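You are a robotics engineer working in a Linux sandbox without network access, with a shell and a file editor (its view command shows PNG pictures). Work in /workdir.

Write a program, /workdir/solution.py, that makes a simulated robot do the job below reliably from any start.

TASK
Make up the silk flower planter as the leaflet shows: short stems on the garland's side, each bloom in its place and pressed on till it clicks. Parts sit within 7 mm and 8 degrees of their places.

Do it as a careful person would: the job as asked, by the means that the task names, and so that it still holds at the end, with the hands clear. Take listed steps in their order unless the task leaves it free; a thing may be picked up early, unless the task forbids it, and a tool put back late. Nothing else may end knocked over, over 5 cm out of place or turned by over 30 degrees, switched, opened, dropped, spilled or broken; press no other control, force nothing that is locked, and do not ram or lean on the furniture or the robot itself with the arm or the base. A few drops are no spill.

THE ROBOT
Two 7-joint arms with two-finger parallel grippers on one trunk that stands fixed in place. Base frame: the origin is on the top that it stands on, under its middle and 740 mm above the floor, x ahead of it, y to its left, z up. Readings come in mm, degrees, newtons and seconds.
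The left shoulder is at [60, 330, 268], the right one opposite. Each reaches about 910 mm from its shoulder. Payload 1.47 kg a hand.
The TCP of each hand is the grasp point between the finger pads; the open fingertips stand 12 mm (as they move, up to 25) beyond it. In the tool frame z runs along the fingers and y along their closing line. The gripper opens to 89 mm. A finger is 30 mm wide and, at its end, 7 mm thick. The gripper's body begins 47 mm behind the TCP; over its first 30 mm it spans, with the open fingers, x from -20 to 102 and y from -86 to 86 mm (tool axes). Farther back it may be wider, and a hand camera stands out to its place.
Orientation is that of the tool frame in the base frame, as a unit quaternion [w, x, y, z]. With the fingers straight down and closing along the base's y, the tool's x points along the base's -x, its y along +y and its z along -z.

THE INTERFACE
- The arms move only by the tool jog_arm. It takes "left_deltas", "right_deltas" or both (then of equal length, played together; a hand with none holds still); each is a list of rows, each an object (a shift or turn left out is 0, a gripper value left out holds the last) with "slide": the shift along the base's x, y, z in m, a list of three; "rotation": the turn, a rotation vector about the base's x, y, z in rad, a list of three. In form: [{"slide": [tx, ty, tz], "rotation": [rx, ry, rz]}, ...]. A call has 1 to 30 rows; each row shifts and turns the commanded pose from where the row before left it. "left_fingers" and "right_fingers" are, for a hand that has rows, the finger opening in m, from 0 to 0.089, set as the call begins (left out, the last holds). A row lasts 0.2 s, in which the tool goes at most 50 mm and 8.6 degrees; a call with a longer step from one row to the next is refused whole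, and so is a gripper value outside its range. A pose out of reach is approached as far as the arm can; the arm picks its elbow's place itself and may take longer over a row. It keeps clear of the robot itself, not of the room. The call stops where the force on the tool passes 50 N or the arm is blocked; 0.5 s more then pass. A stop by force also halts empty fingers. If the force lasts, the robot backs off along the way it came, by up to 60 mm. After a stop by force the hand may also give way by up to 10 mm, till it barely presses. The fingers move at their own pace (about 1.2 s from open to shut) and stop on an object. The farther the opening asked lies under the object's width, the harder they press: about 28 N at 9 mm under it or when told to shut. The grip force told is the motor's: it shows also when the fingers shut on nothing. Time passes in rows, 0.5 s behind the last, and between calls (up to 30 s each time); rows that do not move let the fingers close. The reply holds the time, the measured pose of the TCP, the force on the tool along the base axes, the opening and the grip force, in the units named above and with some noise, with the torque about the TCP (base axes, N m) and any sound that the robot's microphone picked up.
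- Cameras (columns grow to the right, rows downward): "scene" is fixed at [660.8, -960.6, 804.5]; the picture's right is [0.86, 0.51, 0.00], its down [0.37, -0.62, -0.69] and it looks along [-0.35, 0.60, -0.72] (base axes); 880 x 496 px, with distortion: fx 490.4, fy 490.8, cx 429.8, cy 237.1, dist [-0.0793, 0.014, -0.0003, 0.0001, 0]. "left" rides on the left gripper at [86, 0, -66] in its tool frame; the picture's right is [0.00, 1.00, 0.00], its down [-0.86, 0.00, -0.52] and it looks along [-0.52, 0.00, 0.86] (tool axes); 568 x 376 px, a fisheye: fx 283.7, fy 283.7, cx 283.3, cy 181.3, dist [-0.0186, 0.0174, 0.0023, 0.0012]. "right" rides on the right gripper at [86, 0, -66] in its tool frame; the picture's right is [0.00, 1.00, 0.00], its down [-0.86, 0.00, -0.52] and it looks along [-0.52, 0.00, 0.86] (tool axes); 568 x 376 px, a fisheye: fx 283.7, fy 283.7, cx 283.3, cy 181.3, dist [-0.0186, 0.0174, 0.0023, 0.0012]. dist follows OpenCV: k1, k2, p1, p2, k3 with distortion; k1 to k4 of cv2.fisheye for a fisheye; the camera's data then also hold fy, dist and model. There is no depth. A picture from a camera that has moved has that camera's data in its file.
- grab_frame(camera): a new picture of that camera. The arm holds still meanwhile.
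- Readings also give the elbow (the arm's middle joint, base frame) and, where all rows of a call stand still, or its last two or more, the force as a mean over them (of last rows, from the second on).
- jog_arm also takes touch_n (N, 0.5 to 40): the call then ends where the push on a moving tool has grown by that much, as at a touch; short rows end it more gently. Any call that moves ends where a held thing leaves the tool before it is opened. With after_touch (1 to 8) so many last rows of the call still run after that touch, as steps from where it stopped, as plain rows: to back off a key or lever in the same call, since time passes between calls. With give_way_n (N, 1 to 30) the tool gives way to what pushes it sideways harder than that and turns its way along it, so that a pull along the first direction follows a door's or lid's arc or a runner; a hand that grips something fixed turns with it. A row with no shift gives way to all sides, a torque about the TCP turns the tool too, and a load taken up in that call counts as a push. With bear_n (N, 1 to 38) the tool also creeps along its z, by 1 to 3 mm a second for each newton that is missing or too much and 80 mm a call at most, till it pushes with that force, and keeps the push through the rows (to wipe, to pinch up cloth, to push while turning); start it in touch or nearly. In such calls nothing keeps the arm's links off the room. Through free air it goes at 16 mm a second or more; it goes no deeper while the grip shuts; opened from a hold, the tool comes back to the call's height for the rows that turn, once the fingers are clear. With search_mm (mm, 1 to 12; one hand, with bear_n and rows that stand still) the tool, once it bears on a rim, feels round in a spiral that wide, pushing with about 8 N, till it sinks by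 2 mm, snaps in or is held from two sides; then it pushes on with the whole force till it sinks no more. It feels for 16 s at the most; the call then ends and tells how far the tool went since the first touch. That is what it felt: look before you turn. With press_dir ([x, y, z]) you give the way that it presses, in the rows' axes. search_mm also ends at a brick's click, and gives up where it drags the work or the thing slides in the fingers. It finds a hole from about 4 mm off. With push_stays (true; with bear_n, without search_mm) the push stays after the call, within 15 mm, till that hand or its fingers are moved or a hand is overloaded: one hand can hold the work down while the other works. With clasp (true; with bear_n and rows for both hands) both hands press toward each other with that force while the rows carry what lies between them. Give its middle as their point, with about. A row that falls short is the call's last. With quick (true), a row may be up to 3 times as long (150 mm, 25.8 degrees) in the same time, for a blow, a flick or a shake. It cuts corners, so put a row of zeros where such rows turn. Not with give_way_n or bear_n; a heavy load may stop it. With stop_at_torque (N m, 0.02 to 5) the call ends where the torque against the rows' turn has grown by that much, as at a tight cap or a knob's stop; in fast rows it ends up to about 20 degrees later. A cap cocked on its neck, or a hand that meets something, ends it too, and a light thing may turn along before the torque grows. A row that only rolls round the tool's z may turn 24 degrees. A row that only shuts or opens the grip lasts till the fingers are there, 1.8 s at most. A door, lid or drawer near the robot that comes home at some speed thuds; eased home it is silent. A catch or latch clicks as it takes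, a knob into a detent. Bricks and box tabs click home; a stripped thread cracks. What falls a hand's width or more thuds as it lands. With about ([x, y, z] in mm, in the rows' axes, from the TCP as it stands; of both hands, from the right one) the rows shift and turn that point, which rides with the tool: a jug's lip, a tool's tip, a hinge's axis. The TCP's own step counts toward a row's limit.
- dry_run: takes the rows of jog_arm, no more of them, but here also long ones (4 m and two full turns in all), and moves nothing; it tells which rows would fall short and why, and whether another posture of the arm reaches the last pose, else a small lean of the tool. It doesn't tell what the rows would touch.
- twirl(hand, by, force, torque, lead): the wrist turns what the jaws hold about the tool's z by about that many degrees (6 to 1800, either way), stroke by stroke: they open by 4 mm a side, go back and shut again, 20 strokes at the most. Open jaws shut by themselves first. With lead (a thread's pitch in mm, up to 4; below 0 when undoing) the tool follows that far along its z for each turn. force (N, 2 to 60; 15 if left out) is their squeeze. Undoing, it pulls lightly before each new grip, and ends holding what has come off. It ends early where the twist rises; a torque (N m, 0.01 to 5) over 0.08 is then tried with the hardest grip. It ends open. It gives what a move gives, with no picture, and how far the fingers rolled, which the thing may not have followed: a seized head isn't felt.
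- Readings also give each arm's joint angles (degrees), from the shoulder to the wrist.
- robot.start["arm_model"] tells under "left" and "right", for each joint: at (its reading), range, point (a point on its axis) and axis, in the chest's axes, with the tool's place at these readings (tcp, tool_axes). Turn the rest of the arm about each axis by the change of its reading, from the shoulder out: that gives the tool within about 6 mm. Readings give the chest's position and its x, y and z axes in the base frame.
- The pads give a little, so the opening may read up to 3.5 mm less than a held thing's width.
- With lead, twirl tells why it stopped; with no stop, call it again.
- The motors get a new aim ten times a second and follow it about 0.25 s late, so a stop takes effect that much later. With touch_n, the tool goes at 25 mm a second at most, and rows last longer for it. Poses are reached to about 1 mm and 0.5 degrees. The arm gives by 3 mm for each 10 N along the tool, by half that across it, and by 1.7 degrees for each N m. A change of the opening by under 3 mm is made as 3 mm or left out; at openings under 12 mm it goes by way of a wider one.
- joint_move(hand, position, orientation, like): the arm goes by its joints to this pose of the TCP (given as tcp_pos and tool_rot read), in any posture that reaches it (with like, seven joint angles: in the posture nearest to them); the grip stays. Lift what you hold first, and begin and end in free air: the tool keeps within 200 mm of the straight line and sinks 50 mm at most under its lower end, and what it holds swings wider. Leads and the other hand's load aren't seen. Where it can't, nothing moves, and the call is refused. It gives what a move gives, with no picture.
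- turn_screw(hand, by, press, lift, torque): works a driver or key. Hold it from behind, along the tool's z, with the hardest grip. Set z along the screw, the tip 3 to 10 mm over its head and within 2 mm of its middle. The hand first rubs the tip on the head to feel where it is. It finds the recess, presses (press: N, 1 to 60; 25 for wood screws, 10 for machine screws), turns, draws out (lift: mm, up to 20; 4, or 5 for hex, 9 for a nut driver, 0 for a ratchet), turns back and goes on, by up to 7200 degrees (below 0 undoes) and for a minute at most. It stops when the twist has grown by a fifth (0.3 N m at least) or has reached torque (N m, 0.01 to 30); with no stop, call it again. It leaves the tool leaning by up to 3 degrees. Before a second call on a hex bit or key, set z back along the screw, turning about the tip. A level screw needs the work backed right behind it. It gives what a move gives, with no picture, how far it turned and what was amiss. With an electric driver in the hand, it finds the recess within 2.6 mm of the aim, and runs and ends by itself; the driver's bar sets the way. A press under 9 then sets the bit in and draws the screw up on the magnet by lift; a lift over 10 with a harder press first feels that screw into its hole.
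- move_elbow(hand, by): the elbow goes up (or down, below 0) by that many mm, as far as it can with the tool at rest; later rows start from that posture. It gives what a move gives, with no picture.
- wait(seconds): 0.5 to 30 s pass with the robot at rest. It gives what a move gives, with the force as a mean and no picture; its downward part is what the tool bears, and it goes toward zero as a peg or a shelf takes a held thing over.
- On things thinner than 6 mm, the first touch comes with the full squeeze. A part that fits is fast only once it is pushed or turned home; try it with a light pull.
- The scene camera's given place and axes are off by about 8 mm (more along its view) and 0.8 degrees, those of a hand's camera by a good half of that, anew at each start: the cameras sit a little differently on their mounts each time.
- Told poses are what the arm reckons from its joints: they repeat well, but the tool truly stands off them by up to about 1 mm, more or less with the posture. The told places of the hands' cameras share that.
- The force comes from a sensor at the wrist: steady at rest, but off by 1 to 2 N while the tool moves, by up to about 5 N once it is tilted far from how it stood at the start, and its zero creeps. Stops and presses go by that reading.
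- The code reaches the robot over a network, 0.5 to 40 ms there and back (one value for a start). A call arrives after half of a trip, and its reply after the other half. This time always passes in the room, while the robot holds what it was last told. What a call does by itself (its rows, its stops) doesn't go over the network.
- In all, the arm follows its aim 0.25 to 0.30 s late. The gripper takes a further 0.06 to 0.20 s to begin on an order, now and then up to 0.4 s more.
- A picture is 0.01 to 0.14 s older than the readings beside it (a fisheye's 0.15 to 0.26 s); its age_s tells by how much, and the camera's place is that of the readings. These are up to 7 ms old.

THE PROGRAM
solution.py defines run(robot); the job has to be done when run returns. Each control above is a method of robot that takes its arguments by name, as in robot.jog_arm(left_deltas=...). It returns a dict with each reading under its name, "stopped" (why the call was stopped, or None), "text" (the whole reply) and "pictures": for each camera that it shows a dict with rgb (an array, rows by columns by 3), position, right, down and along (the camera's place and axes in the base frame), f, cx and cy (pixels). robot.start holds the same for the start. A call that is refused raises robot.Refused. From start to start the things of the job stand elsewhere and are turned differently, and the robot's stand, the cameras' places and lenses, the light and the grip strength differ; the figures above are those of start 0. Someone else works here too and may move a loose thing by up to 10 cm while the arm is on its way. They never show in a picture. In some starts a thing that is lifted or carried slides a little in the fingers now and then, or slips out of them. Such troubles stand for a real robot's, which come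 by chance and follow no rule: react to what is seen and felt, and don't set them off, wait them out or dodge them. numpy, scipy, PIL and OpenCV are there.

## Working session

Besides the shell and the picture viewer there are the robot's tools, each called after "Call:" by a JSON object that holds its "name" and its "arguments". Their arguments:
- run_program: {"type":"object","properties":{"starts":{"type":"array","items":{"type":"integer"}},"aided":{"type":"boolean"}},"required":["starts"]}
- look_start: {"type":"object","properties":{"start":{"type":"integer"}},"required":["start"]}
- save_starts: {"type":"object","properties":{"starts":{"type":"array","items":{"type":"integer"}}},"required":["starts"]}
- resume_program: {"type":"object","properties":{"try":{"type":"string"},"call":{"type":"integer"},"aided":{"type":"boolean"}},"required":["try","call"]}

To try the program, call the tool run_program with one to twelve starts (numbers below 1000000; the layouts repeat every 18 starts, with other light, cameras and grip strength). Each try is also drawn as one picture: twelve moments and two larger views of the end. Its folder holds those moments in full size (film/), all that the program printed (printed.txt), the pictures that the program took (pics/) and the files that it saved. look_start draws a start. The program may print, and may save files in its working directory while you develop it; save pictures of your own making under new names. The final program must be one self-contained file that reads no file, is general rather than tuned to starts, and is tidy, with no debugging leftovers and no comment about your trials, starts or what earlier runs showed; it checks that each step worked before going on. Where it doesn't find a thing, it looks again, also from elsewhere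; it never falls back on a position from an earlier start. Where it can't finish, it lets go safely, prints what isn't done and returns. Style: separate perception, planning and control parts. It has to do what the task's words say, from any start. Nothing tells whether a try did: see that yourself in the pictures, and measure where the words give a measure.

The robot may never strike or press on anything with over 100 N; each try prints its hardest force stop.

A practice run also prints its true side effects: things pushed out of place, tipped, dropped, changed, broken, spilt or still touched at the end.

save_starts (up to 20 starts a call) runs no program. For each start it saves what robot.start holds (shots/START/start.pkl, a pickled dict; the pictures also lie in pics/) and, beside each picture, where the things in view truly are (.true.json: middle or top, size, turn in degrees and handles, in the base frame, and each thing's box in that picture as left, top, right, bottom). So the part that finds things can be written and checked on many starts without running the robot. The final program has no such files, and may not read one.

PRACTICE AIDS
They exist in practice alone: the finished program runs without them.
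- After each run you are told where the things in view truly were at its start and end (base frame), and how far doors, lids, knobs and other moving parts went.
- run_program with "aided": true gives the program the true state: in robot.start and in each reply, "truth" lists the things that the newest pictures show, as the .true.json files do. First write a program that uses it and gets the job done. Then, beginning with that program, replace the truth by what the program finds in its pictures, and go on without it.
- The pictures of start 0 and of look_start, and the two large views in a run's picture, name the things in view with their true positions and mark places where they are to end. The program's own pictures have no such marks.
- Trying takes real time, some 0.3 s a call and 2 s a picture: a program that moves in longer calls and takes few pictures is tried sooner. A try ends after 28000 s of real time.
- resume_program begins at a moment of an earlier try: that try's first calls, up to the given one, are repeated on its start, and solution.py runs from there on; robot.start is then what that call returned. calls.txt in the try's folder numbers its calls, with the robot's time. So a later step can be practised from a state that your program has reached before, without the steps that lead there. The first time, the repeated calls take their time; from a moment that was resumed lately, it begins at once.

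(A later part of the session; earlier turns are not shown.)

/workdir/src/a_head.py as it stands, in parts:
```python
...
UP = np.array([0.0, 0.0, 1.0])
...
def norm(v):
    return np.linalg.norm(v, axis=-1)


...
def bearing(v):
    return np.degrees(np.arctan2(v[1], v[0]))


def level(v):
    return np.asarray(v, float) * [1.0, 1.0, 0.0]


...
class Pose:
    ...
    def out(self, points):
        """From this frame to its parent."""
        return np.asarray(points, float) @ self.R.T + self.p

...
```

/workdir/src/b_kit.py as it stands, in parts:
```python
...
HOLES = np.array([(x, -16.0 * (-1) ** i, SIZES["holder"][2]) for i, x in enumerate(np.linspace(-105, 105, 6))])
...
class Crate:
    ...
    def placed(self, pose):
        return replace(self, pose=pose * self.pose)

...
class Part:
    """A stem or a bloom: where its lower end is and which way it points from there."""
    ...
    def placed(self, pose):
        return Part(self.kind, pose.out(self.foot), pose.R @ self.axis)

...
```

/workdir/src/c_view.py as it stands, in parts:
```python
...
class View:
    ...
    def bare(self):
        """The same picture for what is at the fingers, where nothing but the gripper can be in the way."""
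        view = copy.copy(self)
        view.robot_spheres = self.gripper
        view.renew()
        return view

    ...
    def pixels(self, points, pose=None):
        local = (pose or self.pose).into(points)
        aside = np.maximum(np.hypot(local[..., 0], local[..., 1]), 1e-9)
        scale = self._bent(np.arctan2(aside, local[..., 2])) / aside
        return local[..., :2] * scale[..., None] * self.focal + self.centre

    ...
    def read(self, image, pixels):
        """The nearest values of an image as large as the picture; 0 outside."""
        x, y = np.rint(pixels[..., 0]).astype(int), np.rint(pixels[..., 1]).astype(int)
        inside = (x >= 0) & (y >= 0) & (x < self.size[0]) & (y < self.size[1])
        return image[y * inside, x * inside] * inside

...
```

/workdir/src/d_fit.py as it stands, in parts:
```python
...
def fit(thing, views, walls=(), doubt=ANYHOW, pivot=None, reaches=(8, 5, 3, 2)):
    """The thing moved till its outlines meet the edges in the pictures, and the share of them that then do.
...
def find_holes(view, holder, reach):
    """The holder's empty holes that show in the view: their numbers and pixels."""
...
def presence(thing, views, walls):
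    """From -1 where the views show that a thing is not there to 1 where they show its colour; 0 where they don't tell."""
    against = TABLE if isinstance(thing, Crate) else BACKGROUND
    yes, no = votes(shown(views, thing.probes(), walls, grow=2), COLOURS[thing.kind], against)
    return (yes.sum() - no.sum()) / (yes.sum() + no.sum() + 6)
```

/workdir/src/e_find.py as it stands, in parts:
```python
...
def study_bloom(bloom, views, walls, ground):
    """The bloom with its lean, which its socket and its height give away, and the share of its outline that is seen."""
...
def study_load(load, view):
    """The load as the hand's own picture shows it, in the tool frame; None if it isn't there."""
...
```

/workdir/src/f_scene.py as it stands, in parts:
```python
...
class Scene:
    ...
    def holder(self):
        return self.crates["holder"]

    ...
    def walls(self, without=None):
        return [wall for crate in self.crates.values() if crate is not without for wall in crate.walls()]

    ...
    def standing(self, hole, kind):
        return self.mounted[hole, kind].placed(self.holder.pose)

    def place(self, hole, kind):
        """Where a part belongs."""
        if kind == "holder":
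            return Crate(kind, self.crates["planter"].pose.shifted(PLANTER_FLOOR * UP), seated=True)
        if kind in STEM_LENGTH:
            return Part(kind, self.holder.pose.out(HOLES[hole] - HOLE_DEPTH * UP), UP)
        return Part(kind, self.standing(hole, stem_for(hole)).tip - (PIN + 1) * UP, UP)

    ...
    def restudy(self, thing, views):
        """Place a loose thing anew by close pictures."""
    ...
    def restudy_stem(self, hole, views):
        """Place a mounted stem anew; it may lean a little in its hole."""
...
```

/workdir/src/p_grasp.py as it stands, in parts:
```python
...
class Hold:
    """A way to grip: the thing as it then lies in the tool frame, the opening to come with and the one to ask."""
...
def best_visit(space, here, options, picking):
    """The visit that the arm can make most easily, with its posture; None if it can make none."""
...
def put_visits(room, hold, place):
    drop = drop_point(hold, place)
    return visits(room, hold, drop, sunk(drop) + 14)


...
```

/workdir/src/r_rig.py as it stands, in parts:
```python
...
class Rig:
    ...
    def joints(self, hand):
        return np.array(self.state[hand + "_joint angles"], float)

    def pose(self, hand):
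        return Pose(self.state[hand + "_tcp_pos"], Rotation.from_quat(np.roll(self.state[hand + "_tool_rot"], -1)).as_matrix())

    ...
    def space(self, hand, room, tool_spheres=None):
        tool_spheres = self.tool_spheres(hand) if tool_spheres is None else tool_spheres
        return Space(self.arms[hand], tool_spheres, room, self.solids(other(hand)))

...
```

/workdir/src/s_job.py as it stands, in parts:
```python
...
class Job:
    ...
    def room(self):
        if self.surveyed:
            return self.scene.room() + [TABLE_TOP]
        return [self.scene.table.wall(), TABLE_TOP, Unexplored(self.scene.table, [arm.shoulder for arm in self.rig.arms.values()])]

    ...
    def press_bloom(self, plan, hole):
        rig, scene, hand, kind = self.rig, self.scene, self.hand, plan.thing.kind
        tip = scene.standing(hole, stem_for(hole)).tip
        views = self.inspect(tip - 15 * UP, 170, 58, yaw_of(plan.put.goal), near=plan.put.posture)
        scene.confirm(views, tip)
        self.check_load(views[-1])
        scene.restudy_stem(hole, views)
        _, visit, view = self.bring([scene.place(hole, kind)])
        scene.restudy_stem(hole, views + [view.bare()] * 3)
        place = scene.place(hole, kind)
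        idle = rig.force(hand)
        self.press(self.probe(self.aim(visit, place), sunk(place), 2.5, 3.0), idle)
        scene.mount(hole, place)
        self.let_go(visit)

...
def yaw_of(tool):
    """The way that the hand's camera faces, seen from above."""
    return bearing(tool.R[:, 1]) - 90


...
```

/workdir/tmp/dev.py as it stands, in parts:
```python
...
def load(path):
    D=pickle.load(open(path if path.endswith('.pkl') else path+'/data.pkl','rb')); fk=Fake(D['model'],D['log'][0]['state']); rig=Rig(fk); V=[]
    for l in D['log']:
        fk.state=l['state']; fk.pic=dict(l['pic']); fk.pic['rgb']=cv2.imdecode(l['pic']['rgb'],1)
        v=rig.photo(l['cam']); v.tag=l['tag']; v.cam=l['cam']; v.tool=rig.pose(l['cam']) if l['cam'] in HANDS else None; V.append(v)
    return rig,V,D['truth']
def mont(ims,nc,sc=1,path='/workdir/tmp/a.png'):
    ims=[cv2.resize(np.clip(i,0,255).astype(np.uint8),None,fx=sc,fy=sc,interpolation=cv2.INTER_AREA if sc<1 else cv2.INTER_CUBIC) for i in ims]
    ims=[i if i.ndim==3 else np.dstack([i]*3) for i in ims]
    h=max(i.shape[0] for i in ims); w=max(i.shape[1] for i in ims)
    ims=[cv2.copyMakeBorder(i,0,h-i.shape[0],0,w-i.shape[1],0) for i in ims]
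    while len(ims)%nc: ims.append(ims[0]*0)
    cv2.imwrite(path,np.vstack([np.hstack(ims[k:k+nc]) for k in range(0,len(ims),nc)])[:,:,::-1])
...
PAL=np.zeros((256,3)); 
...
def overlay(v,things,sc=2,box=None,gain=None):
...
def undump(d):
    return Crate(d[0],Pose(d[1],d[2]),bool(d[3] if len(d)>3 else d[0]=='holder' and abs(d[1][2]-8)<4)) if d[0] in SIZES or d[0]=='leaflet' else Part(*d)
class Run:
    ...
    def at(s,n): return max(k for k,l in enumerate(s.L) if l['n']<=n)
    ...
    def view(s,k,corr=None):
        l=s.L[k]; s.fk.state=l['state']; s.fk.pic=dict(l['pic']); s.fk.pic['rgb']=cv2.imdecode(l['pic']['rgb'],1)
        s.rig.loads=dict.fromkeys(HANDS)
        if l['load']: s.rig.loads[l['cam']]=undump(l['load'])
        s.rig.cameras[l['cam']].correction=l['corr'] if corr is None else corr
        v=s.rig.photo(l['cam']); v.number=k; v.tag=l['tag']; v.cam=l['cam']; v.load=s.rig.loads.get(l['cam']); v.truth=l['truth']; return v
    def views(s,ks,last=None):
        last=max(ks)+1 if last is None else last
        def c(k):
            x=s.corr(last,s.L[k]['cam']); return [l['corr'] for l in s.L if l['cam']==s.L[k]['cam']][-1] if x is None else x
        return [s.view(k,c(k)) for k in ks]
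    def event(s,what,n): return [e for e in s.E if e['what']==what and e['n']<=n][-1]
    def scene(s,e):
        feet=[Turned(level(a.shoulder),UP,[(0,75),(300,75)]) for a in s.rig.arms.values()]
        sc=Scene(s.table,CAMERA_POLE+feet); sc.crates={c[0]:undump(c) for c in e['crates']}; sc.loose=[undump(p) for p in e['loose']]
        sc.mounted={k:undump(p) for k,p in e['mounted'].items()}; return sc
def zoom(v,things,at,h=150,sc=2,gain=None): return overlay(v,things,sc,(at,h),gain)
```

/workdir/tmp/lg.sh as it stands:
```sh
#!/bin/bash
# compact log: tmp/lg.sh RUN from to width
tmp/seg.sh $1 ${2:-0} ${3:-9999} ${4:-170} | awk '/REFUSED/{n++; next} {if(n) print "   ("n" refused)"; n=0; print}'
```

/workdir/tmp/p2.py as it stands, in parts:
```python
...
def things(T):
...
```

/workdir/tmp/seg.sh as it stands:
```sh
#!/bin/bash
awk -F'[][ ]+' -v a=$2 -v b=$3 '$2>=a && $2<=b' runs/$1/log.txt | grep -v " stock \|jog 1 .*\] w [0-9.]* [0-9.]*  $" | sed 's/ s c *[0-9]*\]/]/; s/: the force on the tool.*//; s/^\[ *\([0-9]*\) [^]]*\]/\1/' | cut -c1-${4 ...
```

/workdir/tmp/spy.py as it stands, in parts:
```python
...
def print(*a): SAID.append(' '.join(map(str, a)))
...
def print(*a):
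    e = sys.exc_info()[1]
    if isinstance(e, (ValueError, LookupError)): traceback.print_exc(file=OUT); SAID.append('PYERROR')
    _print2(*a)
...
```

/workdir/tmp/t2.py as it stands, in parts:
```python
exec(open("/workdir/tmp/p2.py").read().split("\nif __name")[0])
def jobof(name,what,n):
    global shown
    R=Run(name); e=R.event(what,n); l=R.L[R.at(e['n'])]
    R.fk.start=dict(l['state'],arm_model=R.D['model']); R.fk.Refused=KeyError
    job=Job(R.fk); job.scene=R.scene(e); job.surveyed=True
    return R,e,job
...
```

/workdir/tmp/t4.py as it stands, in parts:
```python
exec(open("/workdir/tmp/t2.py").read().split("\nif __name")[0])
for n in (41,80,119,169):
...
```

```bash
cd /workdir && cat > tmp/meas.py <<'EOF'
import numpy as np,sys
H=np.array([(x,-16.0*(-1)**i) for i,x in enumerate(np.linspace(-105,105,6))])
for line in open(sys.argv[1]):
    v=[float(x) for x in line.split()]; s,px,py,pyaw,hx,hy=v[:6]; B=np.array(v[6:]).reshape(-1,3); a=np.radians(pyaw); R=np.array([[np.cos(a),-np.sin(a)],[np.sin(a),np.cos(a)]])
    L=(B[:,:2]-[hx,hy])@R; k=np.argmin(np.linalg.norm(L[:,None]-H,axis=2),1); d=np.linalg.norm(L-H[k],axis=1)
    ok=sorted(k)==list(range(6)) and all((z==160)==(i%2==0) for z,i in zip(B[:,2],k))
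    print(int(s),'rows right' if ok else 'WRONG','holder off %.1f'%np.hypot(px-hx,py-hy),'bloom offsets',d[np.argsort(k)].round(1),'colours by list order',[int(i) for i in k])
EOF
cat > tmp/m032.txt <<'EOF'
48 344 252 -139 343 251 412 332 160 401 280 215 347 280 160 338 225 215 285 223 160 274 170 215
49 368 -297 -45 369 -297 399 -353 160 334 -242 215 342 -294 160 395 -300 215 282 -234 160 455 -359 215
50 391 -305 135 391 -306 476 -369 160 424 -362 215 417 -307 160 369 -301 215 358 -250 160 308 -238 215
51 329 257 -133 328 256 388 344 160 382 291 215 331 282 160 325 230 215 273 222 160 268 169 215
52 340 269 -135 339 268 402 353 160 278 179 215 342 294 160 335 243 215 283 235 160 394 301 215
53 335 253 -133 335 253 280 219 160 274 166 215 338 280 160 335 230 215 395 344 160 389 288 215
54 323 -424 -132 322 -424 268 -459 160 380 -387 215 324 -398 160 319 -451 215 380 -336 160 263 -512 215
55 323 -246 -46 322 -245 235 -180 160 406 -309 215 297 -241 160 352 -248 215 352 -302 160 290 -189 215
56 326 -326 -128 325 -326 376 -233 160 273 -419 215 325 -300 160 324 -353 215 275 -364 160 376 -287 215
57 353 277 -136 352 277 417 361 160 412 306 215 356 303 160 349 255 215 296 245 160 287 194 215
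58 347 267 -133 346 267 406 354 160 400 303 215 349 293 160 344 240 215 292 231 160 291 177 215
59 340 268 -135 338 268 281 236 160 399 302 215 343 297 160 335 241 215 403 356 160 275 182 215
EOF
python3 tmp/meas.py tmp/m032.txt; tmp/lg.sh 032_start58 470 600 175
```

```text
48 rows right holder off 1.4 bloom offsets [0.3 0.3 3.4 0.4 1.3 0.3] colours by list order [0, 1, 2, 3, 4, 5]
49 rows right holder off 1.0 bloom offsets [1.4 2.  1.  0.6 3.2 1. ] colours by list order [4, 1, 2, 3, 0, 5]
50 rows right holder off 1.0 bloom offsets [0.6 0.3 2.5 4.4 0.3 5.7] colours by list order [0, 1, 2, 3, 4, 5]
51 rows right holder off 1.4 bloom offsets [0.3 0.7 0.5 0.5 1.2 0.7] colours by list order [0, 1, 2, 3, 4, 5]
52 rows right holder off 1.4 bloom offsets [0.6 0.9 0.6 1.3 0.3 3.9] colours by list order [0, 5, 2, 3, 4, 1]
53 rows right holder off 0.0 bloom offsets [3.3 0.7 0.8 4.2 1.2 1.3] colours by list order [4, 5, 2, 3, 0, 1]
54 rows right holder off 1.0 bloom offsets [0.8 4.1 0.4 1.1 1.1 1. ] colours by list order [4, 1, 2, 3, 0, 5]
55 rows right holder off 1.4 bloom offsets [2.6 0.5 1.1 4.  2.3 0.6] colours by list order [0, 5, 2, 3, 4, 1]
56 rows right holder off 1.0 bloom offsets [1.1 0.9 0.5 0.9 2.3 0.4] colours by list order [0, 5, 2, 3, 4, 1]
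57 rows right holder off 1.0 bloom offsets [0.7 4.8 0.1 4.2 0.5 1.6] colours by list order [0, 1, 2, 3, 4, 5]
58 rows right holder off 1.0 bloom offsets [0.7 1.1 0.5 1.  1.1 5.4] colours by list order [0, 1, 2, 3, 4, 5]
59 rows right holder off 2.0 bloom offsets [3.2 5.2 3.2 1.  1.7 0.4] colours by list order [4, 1, 2, 3, 0, 5]
472 load dfoot [ 0.1  0.5 -0.1] dang 1.0 | 
472 stem 3 
474    jog 9 [354.7 236.2 244.2] F [ 0.1 -0.4  1.7] w 43.2 26.1 stopped in row 4 (left hand)
477    jog 9 [353.  236.2 235.2] F [ 0.3 -0.9  2.2] w 43.2 25.9 stopped in row 9 (left hand)
492 TROUBLE the white bloom does not click ['run', 'run', 'advance', 'press_bloom', 'press']
535 load dfoot [-0.2  0.2 -0.7] dang 0.6 | 
536    jog 7 [ 140.  -146.3   37.6] F [ 0.1 -0.7  1. ] w 42.8 25.9 stopped in row 7 (left hand)
538 PLAN left white [ 134.4 -138.2   27. ] -> [345.5 239.2 221.5] mount True cost 0+2+7 open 62
544 restudy white moved [-1.  11.9 -2.8] 
550 restudy white moved [-1.9  1.8 -2.1] 
556    jog 9 [ 133.7 -125.9   34.3] F [ 0.1 -0.5 -0.5] w 61.9 0.0  
559 picked left white [ 131.5 -124.5   22.1] -> [345.5 239.2 221.5] mount True cost 5+10+7 open 62 w 43.9
566 load dfoot [-0.4 -0.4 -0.3] dang 1.2 | 
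566 stem 3 
570 load dfoot [ 0.1  0.6 -0.5] dang 1.4 | 
570 stem 3 
572    jog 8 [354.7 236.5 230.8] F [-0.4 -0.7  2.7] w 43.9 27.2  
578    jog 1 [355.2 236.5 228.5] F [-1.  -0.8 15.1] w 43.9 27.7  ['heard: snap']
581 PLAN left red [103.4 141.3  26.8] -> [287.5 176.9 220.6] mount True cost 0+6+4 open 62
588 restudy red moved [-1.4 -0.  -0.3] 
593    jog 9 [109.6 135.6  34.8] F [ 0.6 -1.   0.9] w 61.6 0.0  
596 picked left red [102.  141.3  26.5] -> [287.5 176.9 220.6] mount True cost 0+3+4 open 62 w 42.8
```

```bash
cd /workdir && tmp/lg.sh 032_start54 70 260 175; echo; tmp/lg.sh 032_start54 470 540 175; echo; tmp/lg.sh 032_start56 595 680 175
```

```text
71    jog 9 [ 441.  -217.    69.1] F [-0.1 -0.2  0.2] w 75.9 0.0  
74 picked right holder [ 440.5 -216.7   30.4] -> [ 323.1 -423.8   39. ] mount True cost 26+3+16 open 76.0 w 56.1
81 load d [0. 0. 0.] 0.0 | 
85 load d [0. 0. 0.] 0.0 | 
86    jog 3 [ 328.5 -431.8  139.8] F [-0.2  0.3 -1.6] w 56.1 27.1  
87    jog 7 [ 329.5 -432.1  127.9] F [ 0.   0.1 -1.4] w 56.1 27.2  
88    jog 8 [ 334.4 -425.2  127.4] F [-0.2  0.3 -1.5] w 56.1 27.5  
90    jog 8 [ 333.1 -434.2  118.5] F [-0.2  0.  -1.2] w 56.1 27.1 stopped in row 7 (right hand)
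91    jog 3 [ 322.7 -423.4  114.8] F [-0.1 -0.1 -1. ] w 56.1 26.9  
92    jog 8 [ 322.4 -423.5   91.7] F [-0.2 -0.8  0. ] w 56.1 27.3 stopped in row 3 (right hand)
92 TROUBLE the holder sticks 14 mm above its place ['run', 'run', 'advance', 'seat_holder', 'sink']
147 compare left [4.36, 1.31, -5.84, 0.17, 0.05, -0.03] True
178 load d [0. 0. 0.] 0.0 | 
181 PLAN right holder [ 488.3 -220.4   31. ] -> [ 322.4 -423.    39. ] mount True cost 26+1+16 open 76.0
187 TROUBLE the holder is not made out from close by ['pick', 'study', 'restudy']
226 PLAN right holder [ 531.9 -245.    31. ] -> [ 322.8 -423.6   39. ] mount True cost 26+5+16 open 76.0
233 restudy holder moved [-0.3 -0.3 -0.5] 
238    jog 9 [ 531.6 -245.4   69.5] F [-0.5  0.3 -0.2] w 75.6 0.0  
241 picked right holder [ 531.6 -245.3   30.5] -> [ 322.8 -423.6   39. ] mount True cost 26+2+16 open 76.0 w 56.1
248 load d [ 0.2  0.4 -0.1] 0.1 | 
252 load d [ 0.1 -0.  -0.5] 0.1 | 
253    jog 3 [ 328.7 -431.   140.4] F [-0.4  0.8 -1.8] w 56.1 26.7  
254    jog 7 [ 329.  -431.4  126.8] F [-0.4  0.8 -1.8] w 56.1 27.2  
255    jog 8 [ 334.  -425.4  127.9] F [-0.5  0.9 -1.7] w 56.1 27.6 stopped in row 8 (right hand)
257    jog 8 [ 333.9 -434.5  118.2] F [-0.4  0.8 -1.8] w 56.1 27.3 stopped in row 8 (right hand)
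258    jog 3 [ 321.6 -424.8  115.1] F [ 0.3 -0.1 -1.4] w 56.1 27.0  
259    jog 8 [ 322.2 -424.    77.6] F [-0.2  0.7 -1. ] w 56.1 27.1  

472 stem stands 2 
472 PLAN left short [ 270.1 -272.4   16.1] -> [ 267.6 -459.8   86.3] mount True cost 10+11+71 open 26
481 restudy short moved [ 1.  -1.6  2.1] 
486    jog 9 [ 288.8 -265.8   33.1] F [ 0.2 -0.4 -0.1] w 26.1 0.1  
489 picked left short [ 271.1 -274.    18.2] -> [ 267.6 -459.8   86.3] mount True cost 10+5+71 open 26 w 7.9
492 load dfoot [0.6 1.7 0.4] dang 0.4 | 
492 TROUBLE the holder's holes are not where they were seen ['run', 'advance', 'plant_stem', 'restudy_holder']
539 load dfoot [-0.3  0.  -0.7] dang 0.6 | 
540    jog 8 [ 390.3 -208.2   47.8] F [ 0.5 -0.7  0. ] w 7.9 27.5 stopped in row 3 (left hand)

597 restudy yellow moved [-0.7 -0.2 -0.9] 
602    jog 9 [ 390.  -432.9   35.5] F [0.2 0.  1.2] w 61.5 0.1  
605 picked right yellow [ 375.  -432.6   26.1] -> [ 273.8 -365.8  166.2] mount True cost 12+2+121 open 62 w 44.1
614 load dfoot [-0.6 -0.1 -0.6] dang 0.7 | 
614 stem 4 
614 TROUBLE the yellow bloom can't be brought to its place as it is held ['run', 'run', 'advance', 'press_bloom', 'bring']
658 load dfoot [0.1 0.1 0.1] dang 1.3 | 
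661 PLAN right yellow [ 420.2 -500.9   27. ] -> [ 273.8 -365.9  165.8] mount True cost 12+1+125 open 62
667 restudy yellow moved [-0.8 -0.5 -0.7] 
672    jog 9 [ 432.7 -509.2   36.6] F [0.  0.3 1.4] w 62.4 0.1  
675 picked right yellow [ 419.5 -501.4   26.3] -> [ 273.8 -365.9  165.8] mount True cost 12+2+126 open 62 w 43.5
```

```bash
cd /workdir && cat > tmp/t7.py <<'EOF'
exec(open('/workdir/tmp/dev.py').read())
R=Run('032_start54'); ims=[]
for n in (70,81,85,248):
    v=R.view(R.at(n)); ims.append(overlay(v,[v.load.placed(v.tool)] if v.load else [R.scene(R.event('plan',n)).holder],1))
k=R.at(492); sc=R.scene(R.event('plan',492))
for v in R.views([k-1,k]):
    im=overlay(v,[sc.holder],1); print(v.tag,R.L[v.number]['n'],find_holes(v,sc.holder,9)[0])
    for x,y in v.pixels(sc.holder.pose.out(HOLES)): cv2.circle(im,(int(x),int(y)),9,(255,255,0),1)
    ims.append(im)
mont(ims,2)
EOF
python3 tmp/t7.py
```

```text
pick 485 [4]
plant_stem 492 [4]
```

View /workdir/tmp/a.png

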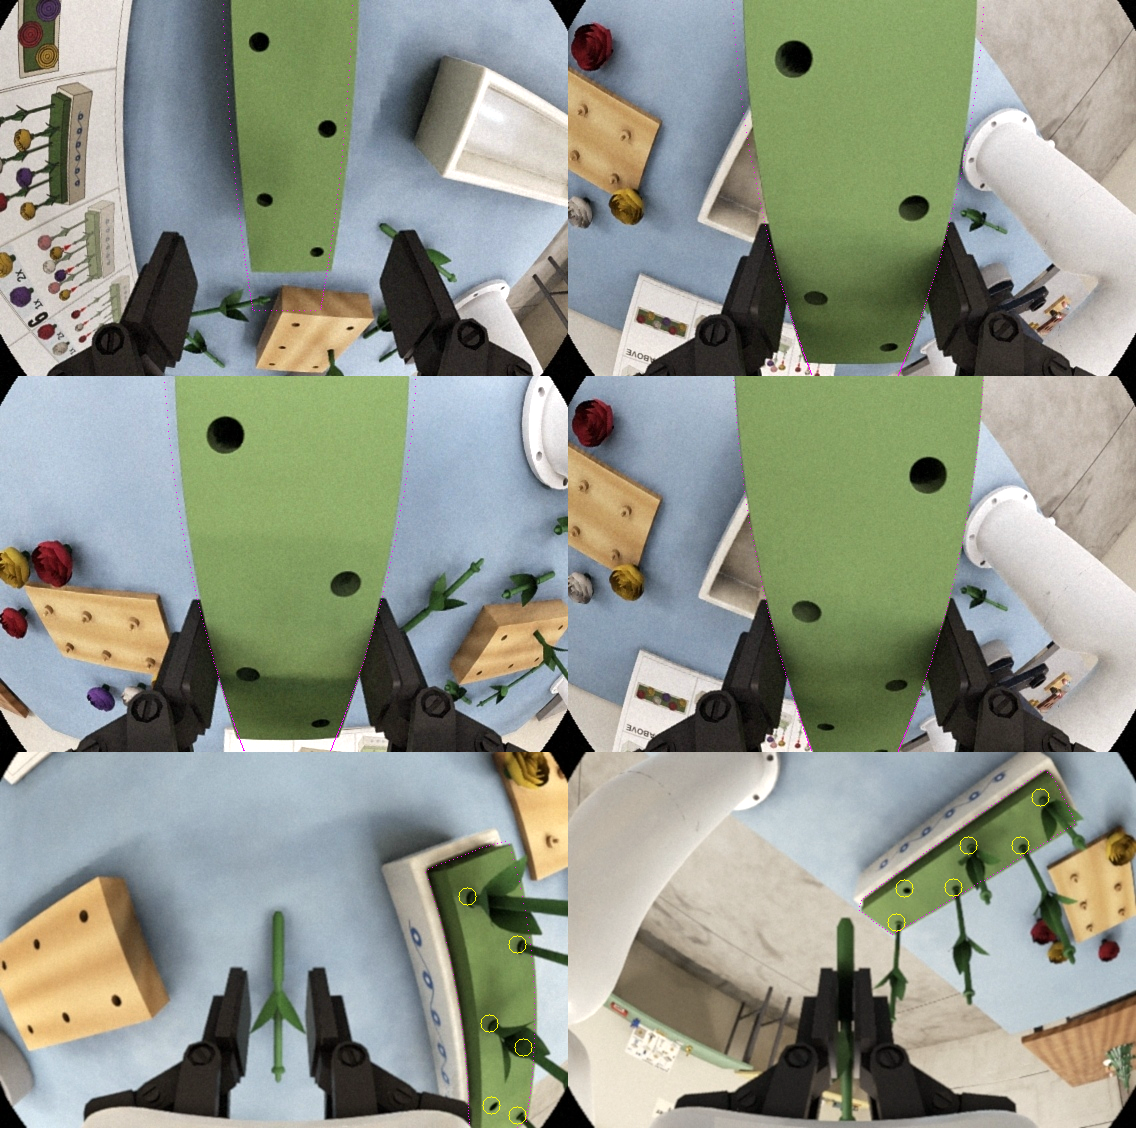

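```bash
cd /workdir && grep -n "def presence" -A16 src/d_fit.py; cat > tmp/t8.py <<'EOF'
exec(open('/workdir/tmp/dev.py').read())
for name in ['032_start%d'%s for s in range(48,60)]:
    R=Run(name); out=[]; txt=open('/workdir/runs/'+name+'/log.txt').read()
    for k,l in enumerate(R.L):
        if l['tag']=='pick':
            e=R.event('restudy',l['n']); sc=R.scene(e); t=undump(e['thing']); t=min(sc.things(),key=lambda x:norm(x.middle-t.middle))
            try: t=sc.restudy(t,R.views(e['views']))
            except Trouble: continue
            v=R.view(k); w=sc.walls(t)
            sh=fit(t,[v],w,(1,1,1,.5,.5,.5),reaches=(4,2))[1]
            out.append('%s%.2f/%.2f'%(t.kind[0],presence(t,[v],w),sh))
    print(name[-2:],' '.join(out),flush=True)
EOF
python3 tmp/t8.py
```

```text
288:def presence(thing, views, walls):
289-    """From -1 where the views show that a thing is not there to 1 where they show its colour; 0 where they don't tell."""
290-    against = TABLE if isinstance(thing, Crate) else BACKGROUND
291-    yes, no = votes(shown(views, thing.probes(), walls, grow=2), COLOURS[thing.kind], against)
292-    return (yes.sum() - no.sum()) / (yes.sum() + no.sum() + 6)
293-
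294-
48 h0.83/0.81 l0.62/0.85 l0.70/0.78 l0.68/0.82 s0.70/0.86 s0.70/0.83 s0.70/0.80 s0.70/0.82 r-0.25/0.00 r0.57/0.75 w0.57/0.77 r0.00/0.00 r0.57/0.76 y0.54/0.78 p0.57/0.80 y0.54/0.73
49 h0.80/0.67 l0.70/0.87 l0.70/0.87 l0.70/0.80 s0.70/0.83 s0.70/0.81 s0.70/0.79 r-0.57/0.00 r0.57/0.84 w0.57/0.83 r0.57/0.72 y0.57/0.81 p0.57/0.64 y0.57/0.78
50 h0.80/0.88 l0.70/0.90 l0.70/0.90 l0.67/0.82 l0.70/0.85 s0.70/0.76 s0.70/0.81 s0.70/0.78 r0.57/0.79 w0.57/0.85 r0.57/0.79 y0.57/0.81 p0.57/0.80 y0.57/0.85
51 h0.82/0.84 l0.70/0.89 l0.70/0.83 l0.70/0.89 s0.70/0.86 s0.70/0.76 s0.70/0.70 r0.57/0.75 r0.57/0.83 w0.40/0.49 r0.57/0.86 y0.57/0.74 p0.50/0.64 y0.57/0.77
52 h0.80/0.74 h0.80/0.70 l0.70/0.90 l0.70/0.85 l0.70/0.86 l0.62/0.74 s0.70/0.85 s0.70/0.82 s0.70/0.84 r0.57/0.53 w0.50/0.76 r0.57/0.73 y0.57/0.67 p0.57/0.64 y0.57/0.74
53 h0.80/0.69 l0.70/0.89 l0.68/0.88 s0.70/0.75 l0.70/0.89 s0.70/0.86 s0.70/0.80 s0.70/0.79 r0.57/0.75 w0.57/0.82 r0.57/0.70 y0.57/0.81 p0.57/0.81 y0.57/0.62
54 h0.71/0.60 h0.80/0.88 l0.68/0.89 l0.68/0.90 l0.57/0.83 s0.00/0.00 s0.70/0.82 s0.70/0.86 s0.70/0.78 r0.57/0.79 w0.57/0.82 r0.57/0.77 y0.57/0.86 p0.57/0.50 y0.54/0.80
55 h0.80/0.72 l0.70/0.88 l0.70/0.84 l0.50/0.88 s0.70/0.85 s0.70/0.78 s0.00/0.00 r0.57/0.66 w0.50/0.77 r0.57/0.81 y0.57/0.73 p0.57/0.79 y0.57/0.79
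56 h0.80/0.88 l0.70/0.88 l0.47/0.65 l0.65/0.70 l0.70/0.86 s0.70/0.84 s0.70/0.86 s0.70/0.82 r0.57/0.78 w0.57/0.69 r0.57/0.82 y0.57/0.79 p0.57/0.86 y0.57/0.73 y0.57/0.86
57 h0.80/0.84 l0.70/0.90 l0.70/0.90 l0.70/0.86 l0.68/0.87 l0.70/0.86 s0.70/0.84 s0.70/0.81 s0.70/0.83 r0.57/0.74 w0.57/0.81 r0.57/0.72 y0.54/0.60 p0.57/0.67 y0.57/0.78
58 h0.83/0.88 l0.68/0.86 l0.68/0.85 l0.70/0.81 l0.68/0.86 s0.70/0.86 s0.70/0.79 s0.70/0.82 r0.57/0.71 w0.54/0.66 w0.57/0.86 r0.57/0.79 y0.57/0.71 p0.57/0.83 y0.57/0.74
59 h0.80/0.79 l0.60/0.74 l0.70/0.86 l0.70/0.89 s0.70/0.85 s0.70/0.85 s0.70/0.82 r0.57/0.72 w0.25/0.51 r0.57/0.82 y0.00/0.38 p0.57/0.62 y0.57/0.76
```

```bash
cd /workdir && cat > tmp/t9.py <<'EOF'
exec(open("/workdir/tmp/t2.py").read().split("\nif __name")[0])
R,e,job=jobof('032_start56','restudy_stem',614); rig=job.rig; sc=job.scene; V=R.views(e['views']); job.hand='right'
load=study_load(V[-1].load,V[-1]); rig.loads['right']=load; was=V[-1].load
print('stem before',sc.standing(4,'short').tip); P0=sc.place(4,'yellow'); sc.restudy_stem(4,V); print('after',sc.standing(4,'short').tip)
for nm,L,P in (('old',was,P0),('new',load,sc.place(4,'yellow'))):
    hold=Hold(L,62,33,0); opts=put_visits(sc.room(),hold,P); print(nm,len(opts),[(round(yaw_of(o.goal)),round(o.cost)) for o in opts])
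    for _ in range(4):
        v=best_visit(job.space(),rig.joints('right'),opts,False); print('  ',v and (round(yaw_of(v.goal)),round(v.cost),v.posture.round()))
print(sc.holder.middle,bearing(sc.holder.pose.R[:,0]))
EOF
python3 tmp/t9.py
```

```text
stem before [ 273.82 -365.78  149.21]
after [ 273.82 -365.87  148.71]
old 6 [(-67, 117), (-59, 97), (-52, 69), (-44, 56), (-37, 45), (-29, 78)]
   (-67, 123, array([ 46., -59.,  -0., 162., -27.,  90., -64.]))
   (-67, 123, array([ 46., -59.,  -0., 162., -27.,  90., -65.]))
   (-67, 123, array([ 45., -59.,   0., 162., -27.,  90., -65.]))
   (-67, 123, array([ 46., -59.,  -0., 162., -27.,  90., -65.]))
new 5 [(-60, 97), (-53, 77), (-45, 58), (-38, 41), (-30, 83)]
   None
   None
   None
   None
[ 325.   -326.01   39.2 ] -127.72035369227744
```

```bash
cd /workdir && awk -F'[][ ]+' '$2>=455 && $2<=493' runs/032_start58/log.txt | cut -c1-130 | sed 's/ s c *[0-9]*\]/]/'; cat > tmp/t10.py <<'EOF'
exec(open('/workdir/tmp/dev.py').read())
R=Run('032_start58'); ims=[]
for n in (472,570):
    E=[e for e in R.E if e['what']=='restudy_stem' and e['n']<=n][-2:]; sc=R.scene(E[0]); V=R.views(E[0]['views']); print(sc.standing(3,'long').tip); sc.restudy_stem(3,V); print(sc.standing(3,'long').tip)
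    v=R.view(R.at(n)); sc.restudy_stem(3,V+[v.bare()]*3); s=sc.standing(3,'long'); print(s.tip,s.lean)
    L=study_load(v.load,v); print('load',L.foot,L.axis)
    for w in V+[v]: ims.append(zoom(w,[s]+([L.placed(v.tool)] if w is v else []),s.tip if w is not v else (s.tip+L.placed(v.tool).foot)/2,190,3))
mont(ims,3)
EOF
python3 tmp/t10.py
```

```text
[459  742s c 94]    jog 9 [ 95.6 -61.   40. ] F [-0.1 -0.8  0.5] w 61.6 0.1  
[460  743s c 94]    jog 1 [ 95.9 -60.9  40.1] F [ 0.1 -0.9  0.9] w 43.9 26.7  
[462  748s c 94] picked left white [ 92.6 -51.4  32. ] -> [344.7 237.6 220.9] mount True cost 0+3+6 open 62 w 43.9
[468  754s c 94] load dfoot [1.3 0.6 0.9] dang 1.2 | 
[468  754s c 94] stem 3 
[472  760s c 94] load dfoot [ 0.1  0.5 -0.1] dang 1.0 | 
[472  760s c 94] stem 3 
[473  761s c 94]    jog 1 [354.4 235.7 245.3] F [ 0.  -0.8  1. ] w 43.2 25.8  
[474  762s c 94]    jog 9 [354.7 236.2 244.2] F [ 0.1 -0.4  1.7] w 43.2 26.1 stopped in row 4 (left hand): the force on the tool c
[475  763s c 94]    jog 1 [354.4 236.2 245.1] F [-0.3 -0.5  1.1] w 43.2 25.7  
[476  764s c 94]    jog 1 [351.4 236.5 244.9] F [ 0.1 -0.2  1.1] w 43.2 25.8  
[477  766s c 94]    jog 9 [353.  236.2 235.2] F [ 0.3 -0.9  2.2] w 43.2 25.9 stopped in row 9 (left hand): the force on the tool c
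[478  767s c 94]    jog 1 [353.2 236.1 235.2] F [ 0.2 -0.8  3.8] w 43.2 25.6  
[479  768s c 94]    jog 1 [352.9 236.  235.1] F [ 0.2 -1.   5.9] w 43.2 25.6  
[480  769s c 94]    jog 1 [353.6 236.4 235. ] F [-0.2 -0.4  8.4] w 43.2 26.1  
[481  770s c 94]    jog 1 [353.9 236.1 235. ] F [-0.4 -0.5 10.2] w 43.2 26.3  
[482  770s c 94]    jog 1 [353.8 236.5 234.9] F [-0.5 -0.6 14.8] w 43.2 25.5  
[483  771s c 94]    jog 1 [353.1 236.1 234.8] F [-0.2 -0.7 16.9] w 43.2 25.8  
[484  772s c 94]    jog 1 [353.8 235.5 234.7] F [-0.8 -0.6 19.5] w 43.2 26.1  
[485  773s c 94]    jog 1 [352.9 236.1 234.6] F [-0.8 -0.8 21.8] w 43.2 26.6  
[486  774s c 94]    jog 1 [353.3 236.4 234.6] F [-0.9 -0.8 23.9] w 43.2 25.9  
[487  774s c 94]    jog 1 [354.  235.7 234.4] F [-1.2 -1.2 26.3] w 43.2 26.5  
[488  775s c 94]    jog 1 [353.1 236.2 233.8] F [-1.3 -1.2 27.4] w 43.2 26.5  
[489  776s c 94]    jog 1 [350.1 236.6 225.3] F [-3.1 -1.3 12.4] w 42.8 25.9  
[490  777s c 94]    jog 1 [351.7 236.6 224.2] F [-3.1 -1.6 13.8] w 42.8 25.8  
[491  777s c 94]    jog 1 [352.  236.5 223.2] F [-4.4 -1.9 13.5] w 42.8 25.9  
[492  778s c 94]    jog 1 [353.1 235.4 221. ] F [-5.  -2.1 12.1] w 42.8 26.0  
[492  778s c 94] TROUBLE the white bloom does not click ['run', 'run', 'advance', 'press_bloom', 'press']
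[493  779s c 94]    jog 1 [352.8 236.2 220. ] F [-1.4  0.1 -1. ] w 42.8 25.4  
[344.67 237.6  203.93]
[345.29 239.77 204.4 ]
[345.33 239.31 204.53] 0.24415795382659042
load [10.13  0.37 36.24] [-0.5  -0.03 -0.87]
[345.45 239.24 204.55]
[344.59 240.99 204.25]
[344.49 240.86 204.21] 0.24691423162195214
load [11.29  0.12 32.74] [-0.6 -0.  -0.8]
```

View /workdir/tmp/a.png

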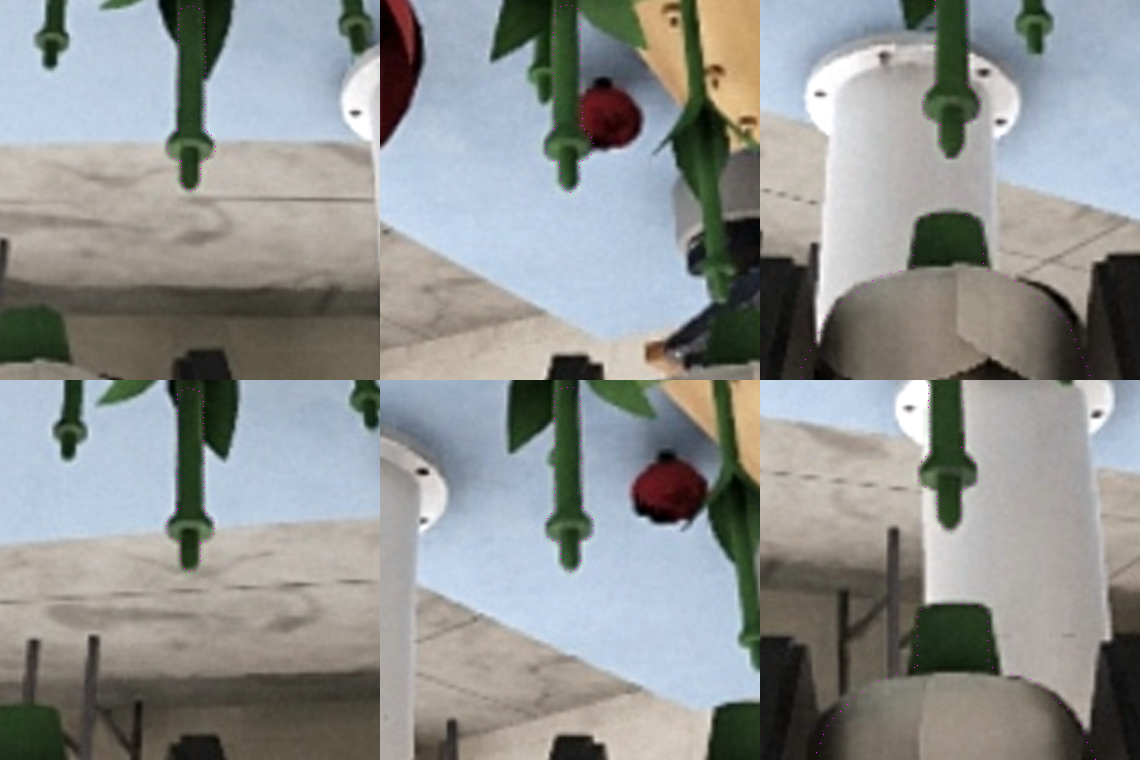

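```bash
cd /workdir && cat > tmp/t11.py <<'EOF'
exec(open('/workdir/tmp/dev.py').read())
R=Run('032_start58'); e=R.event('restudy',460); sc=R.scene(e); t=undump(e['thing']); V=R.views(e['views']); w=sc.walls()
print(t.middle,t.lean)
a,sa=study_bloom(t,V,w,0); b,sb=fit(Part('white',level(a.middle),UP),V,w,(5,5,0.5,1e-3,1e-3,1e-3),reaches=(8,5,3,2)); print(a.middle,sa,b.middle,sb)
ims=[zoom(v,[p],t.middle,140,3) for p in (a,b) for v in V]
ims+= [cv2.resize(PAL[v.classes],(420,280)) for v in V]
mont(ims,2)
EOF
python3 tmp/t11.py
```

```text
[ 90.92 -46.45  26.6 ] 0.0
[ 91.05 -46.31  27.24] 0.6037735849056604 [ 90.88 -46.16  27.02] 0.5740740740740741
```

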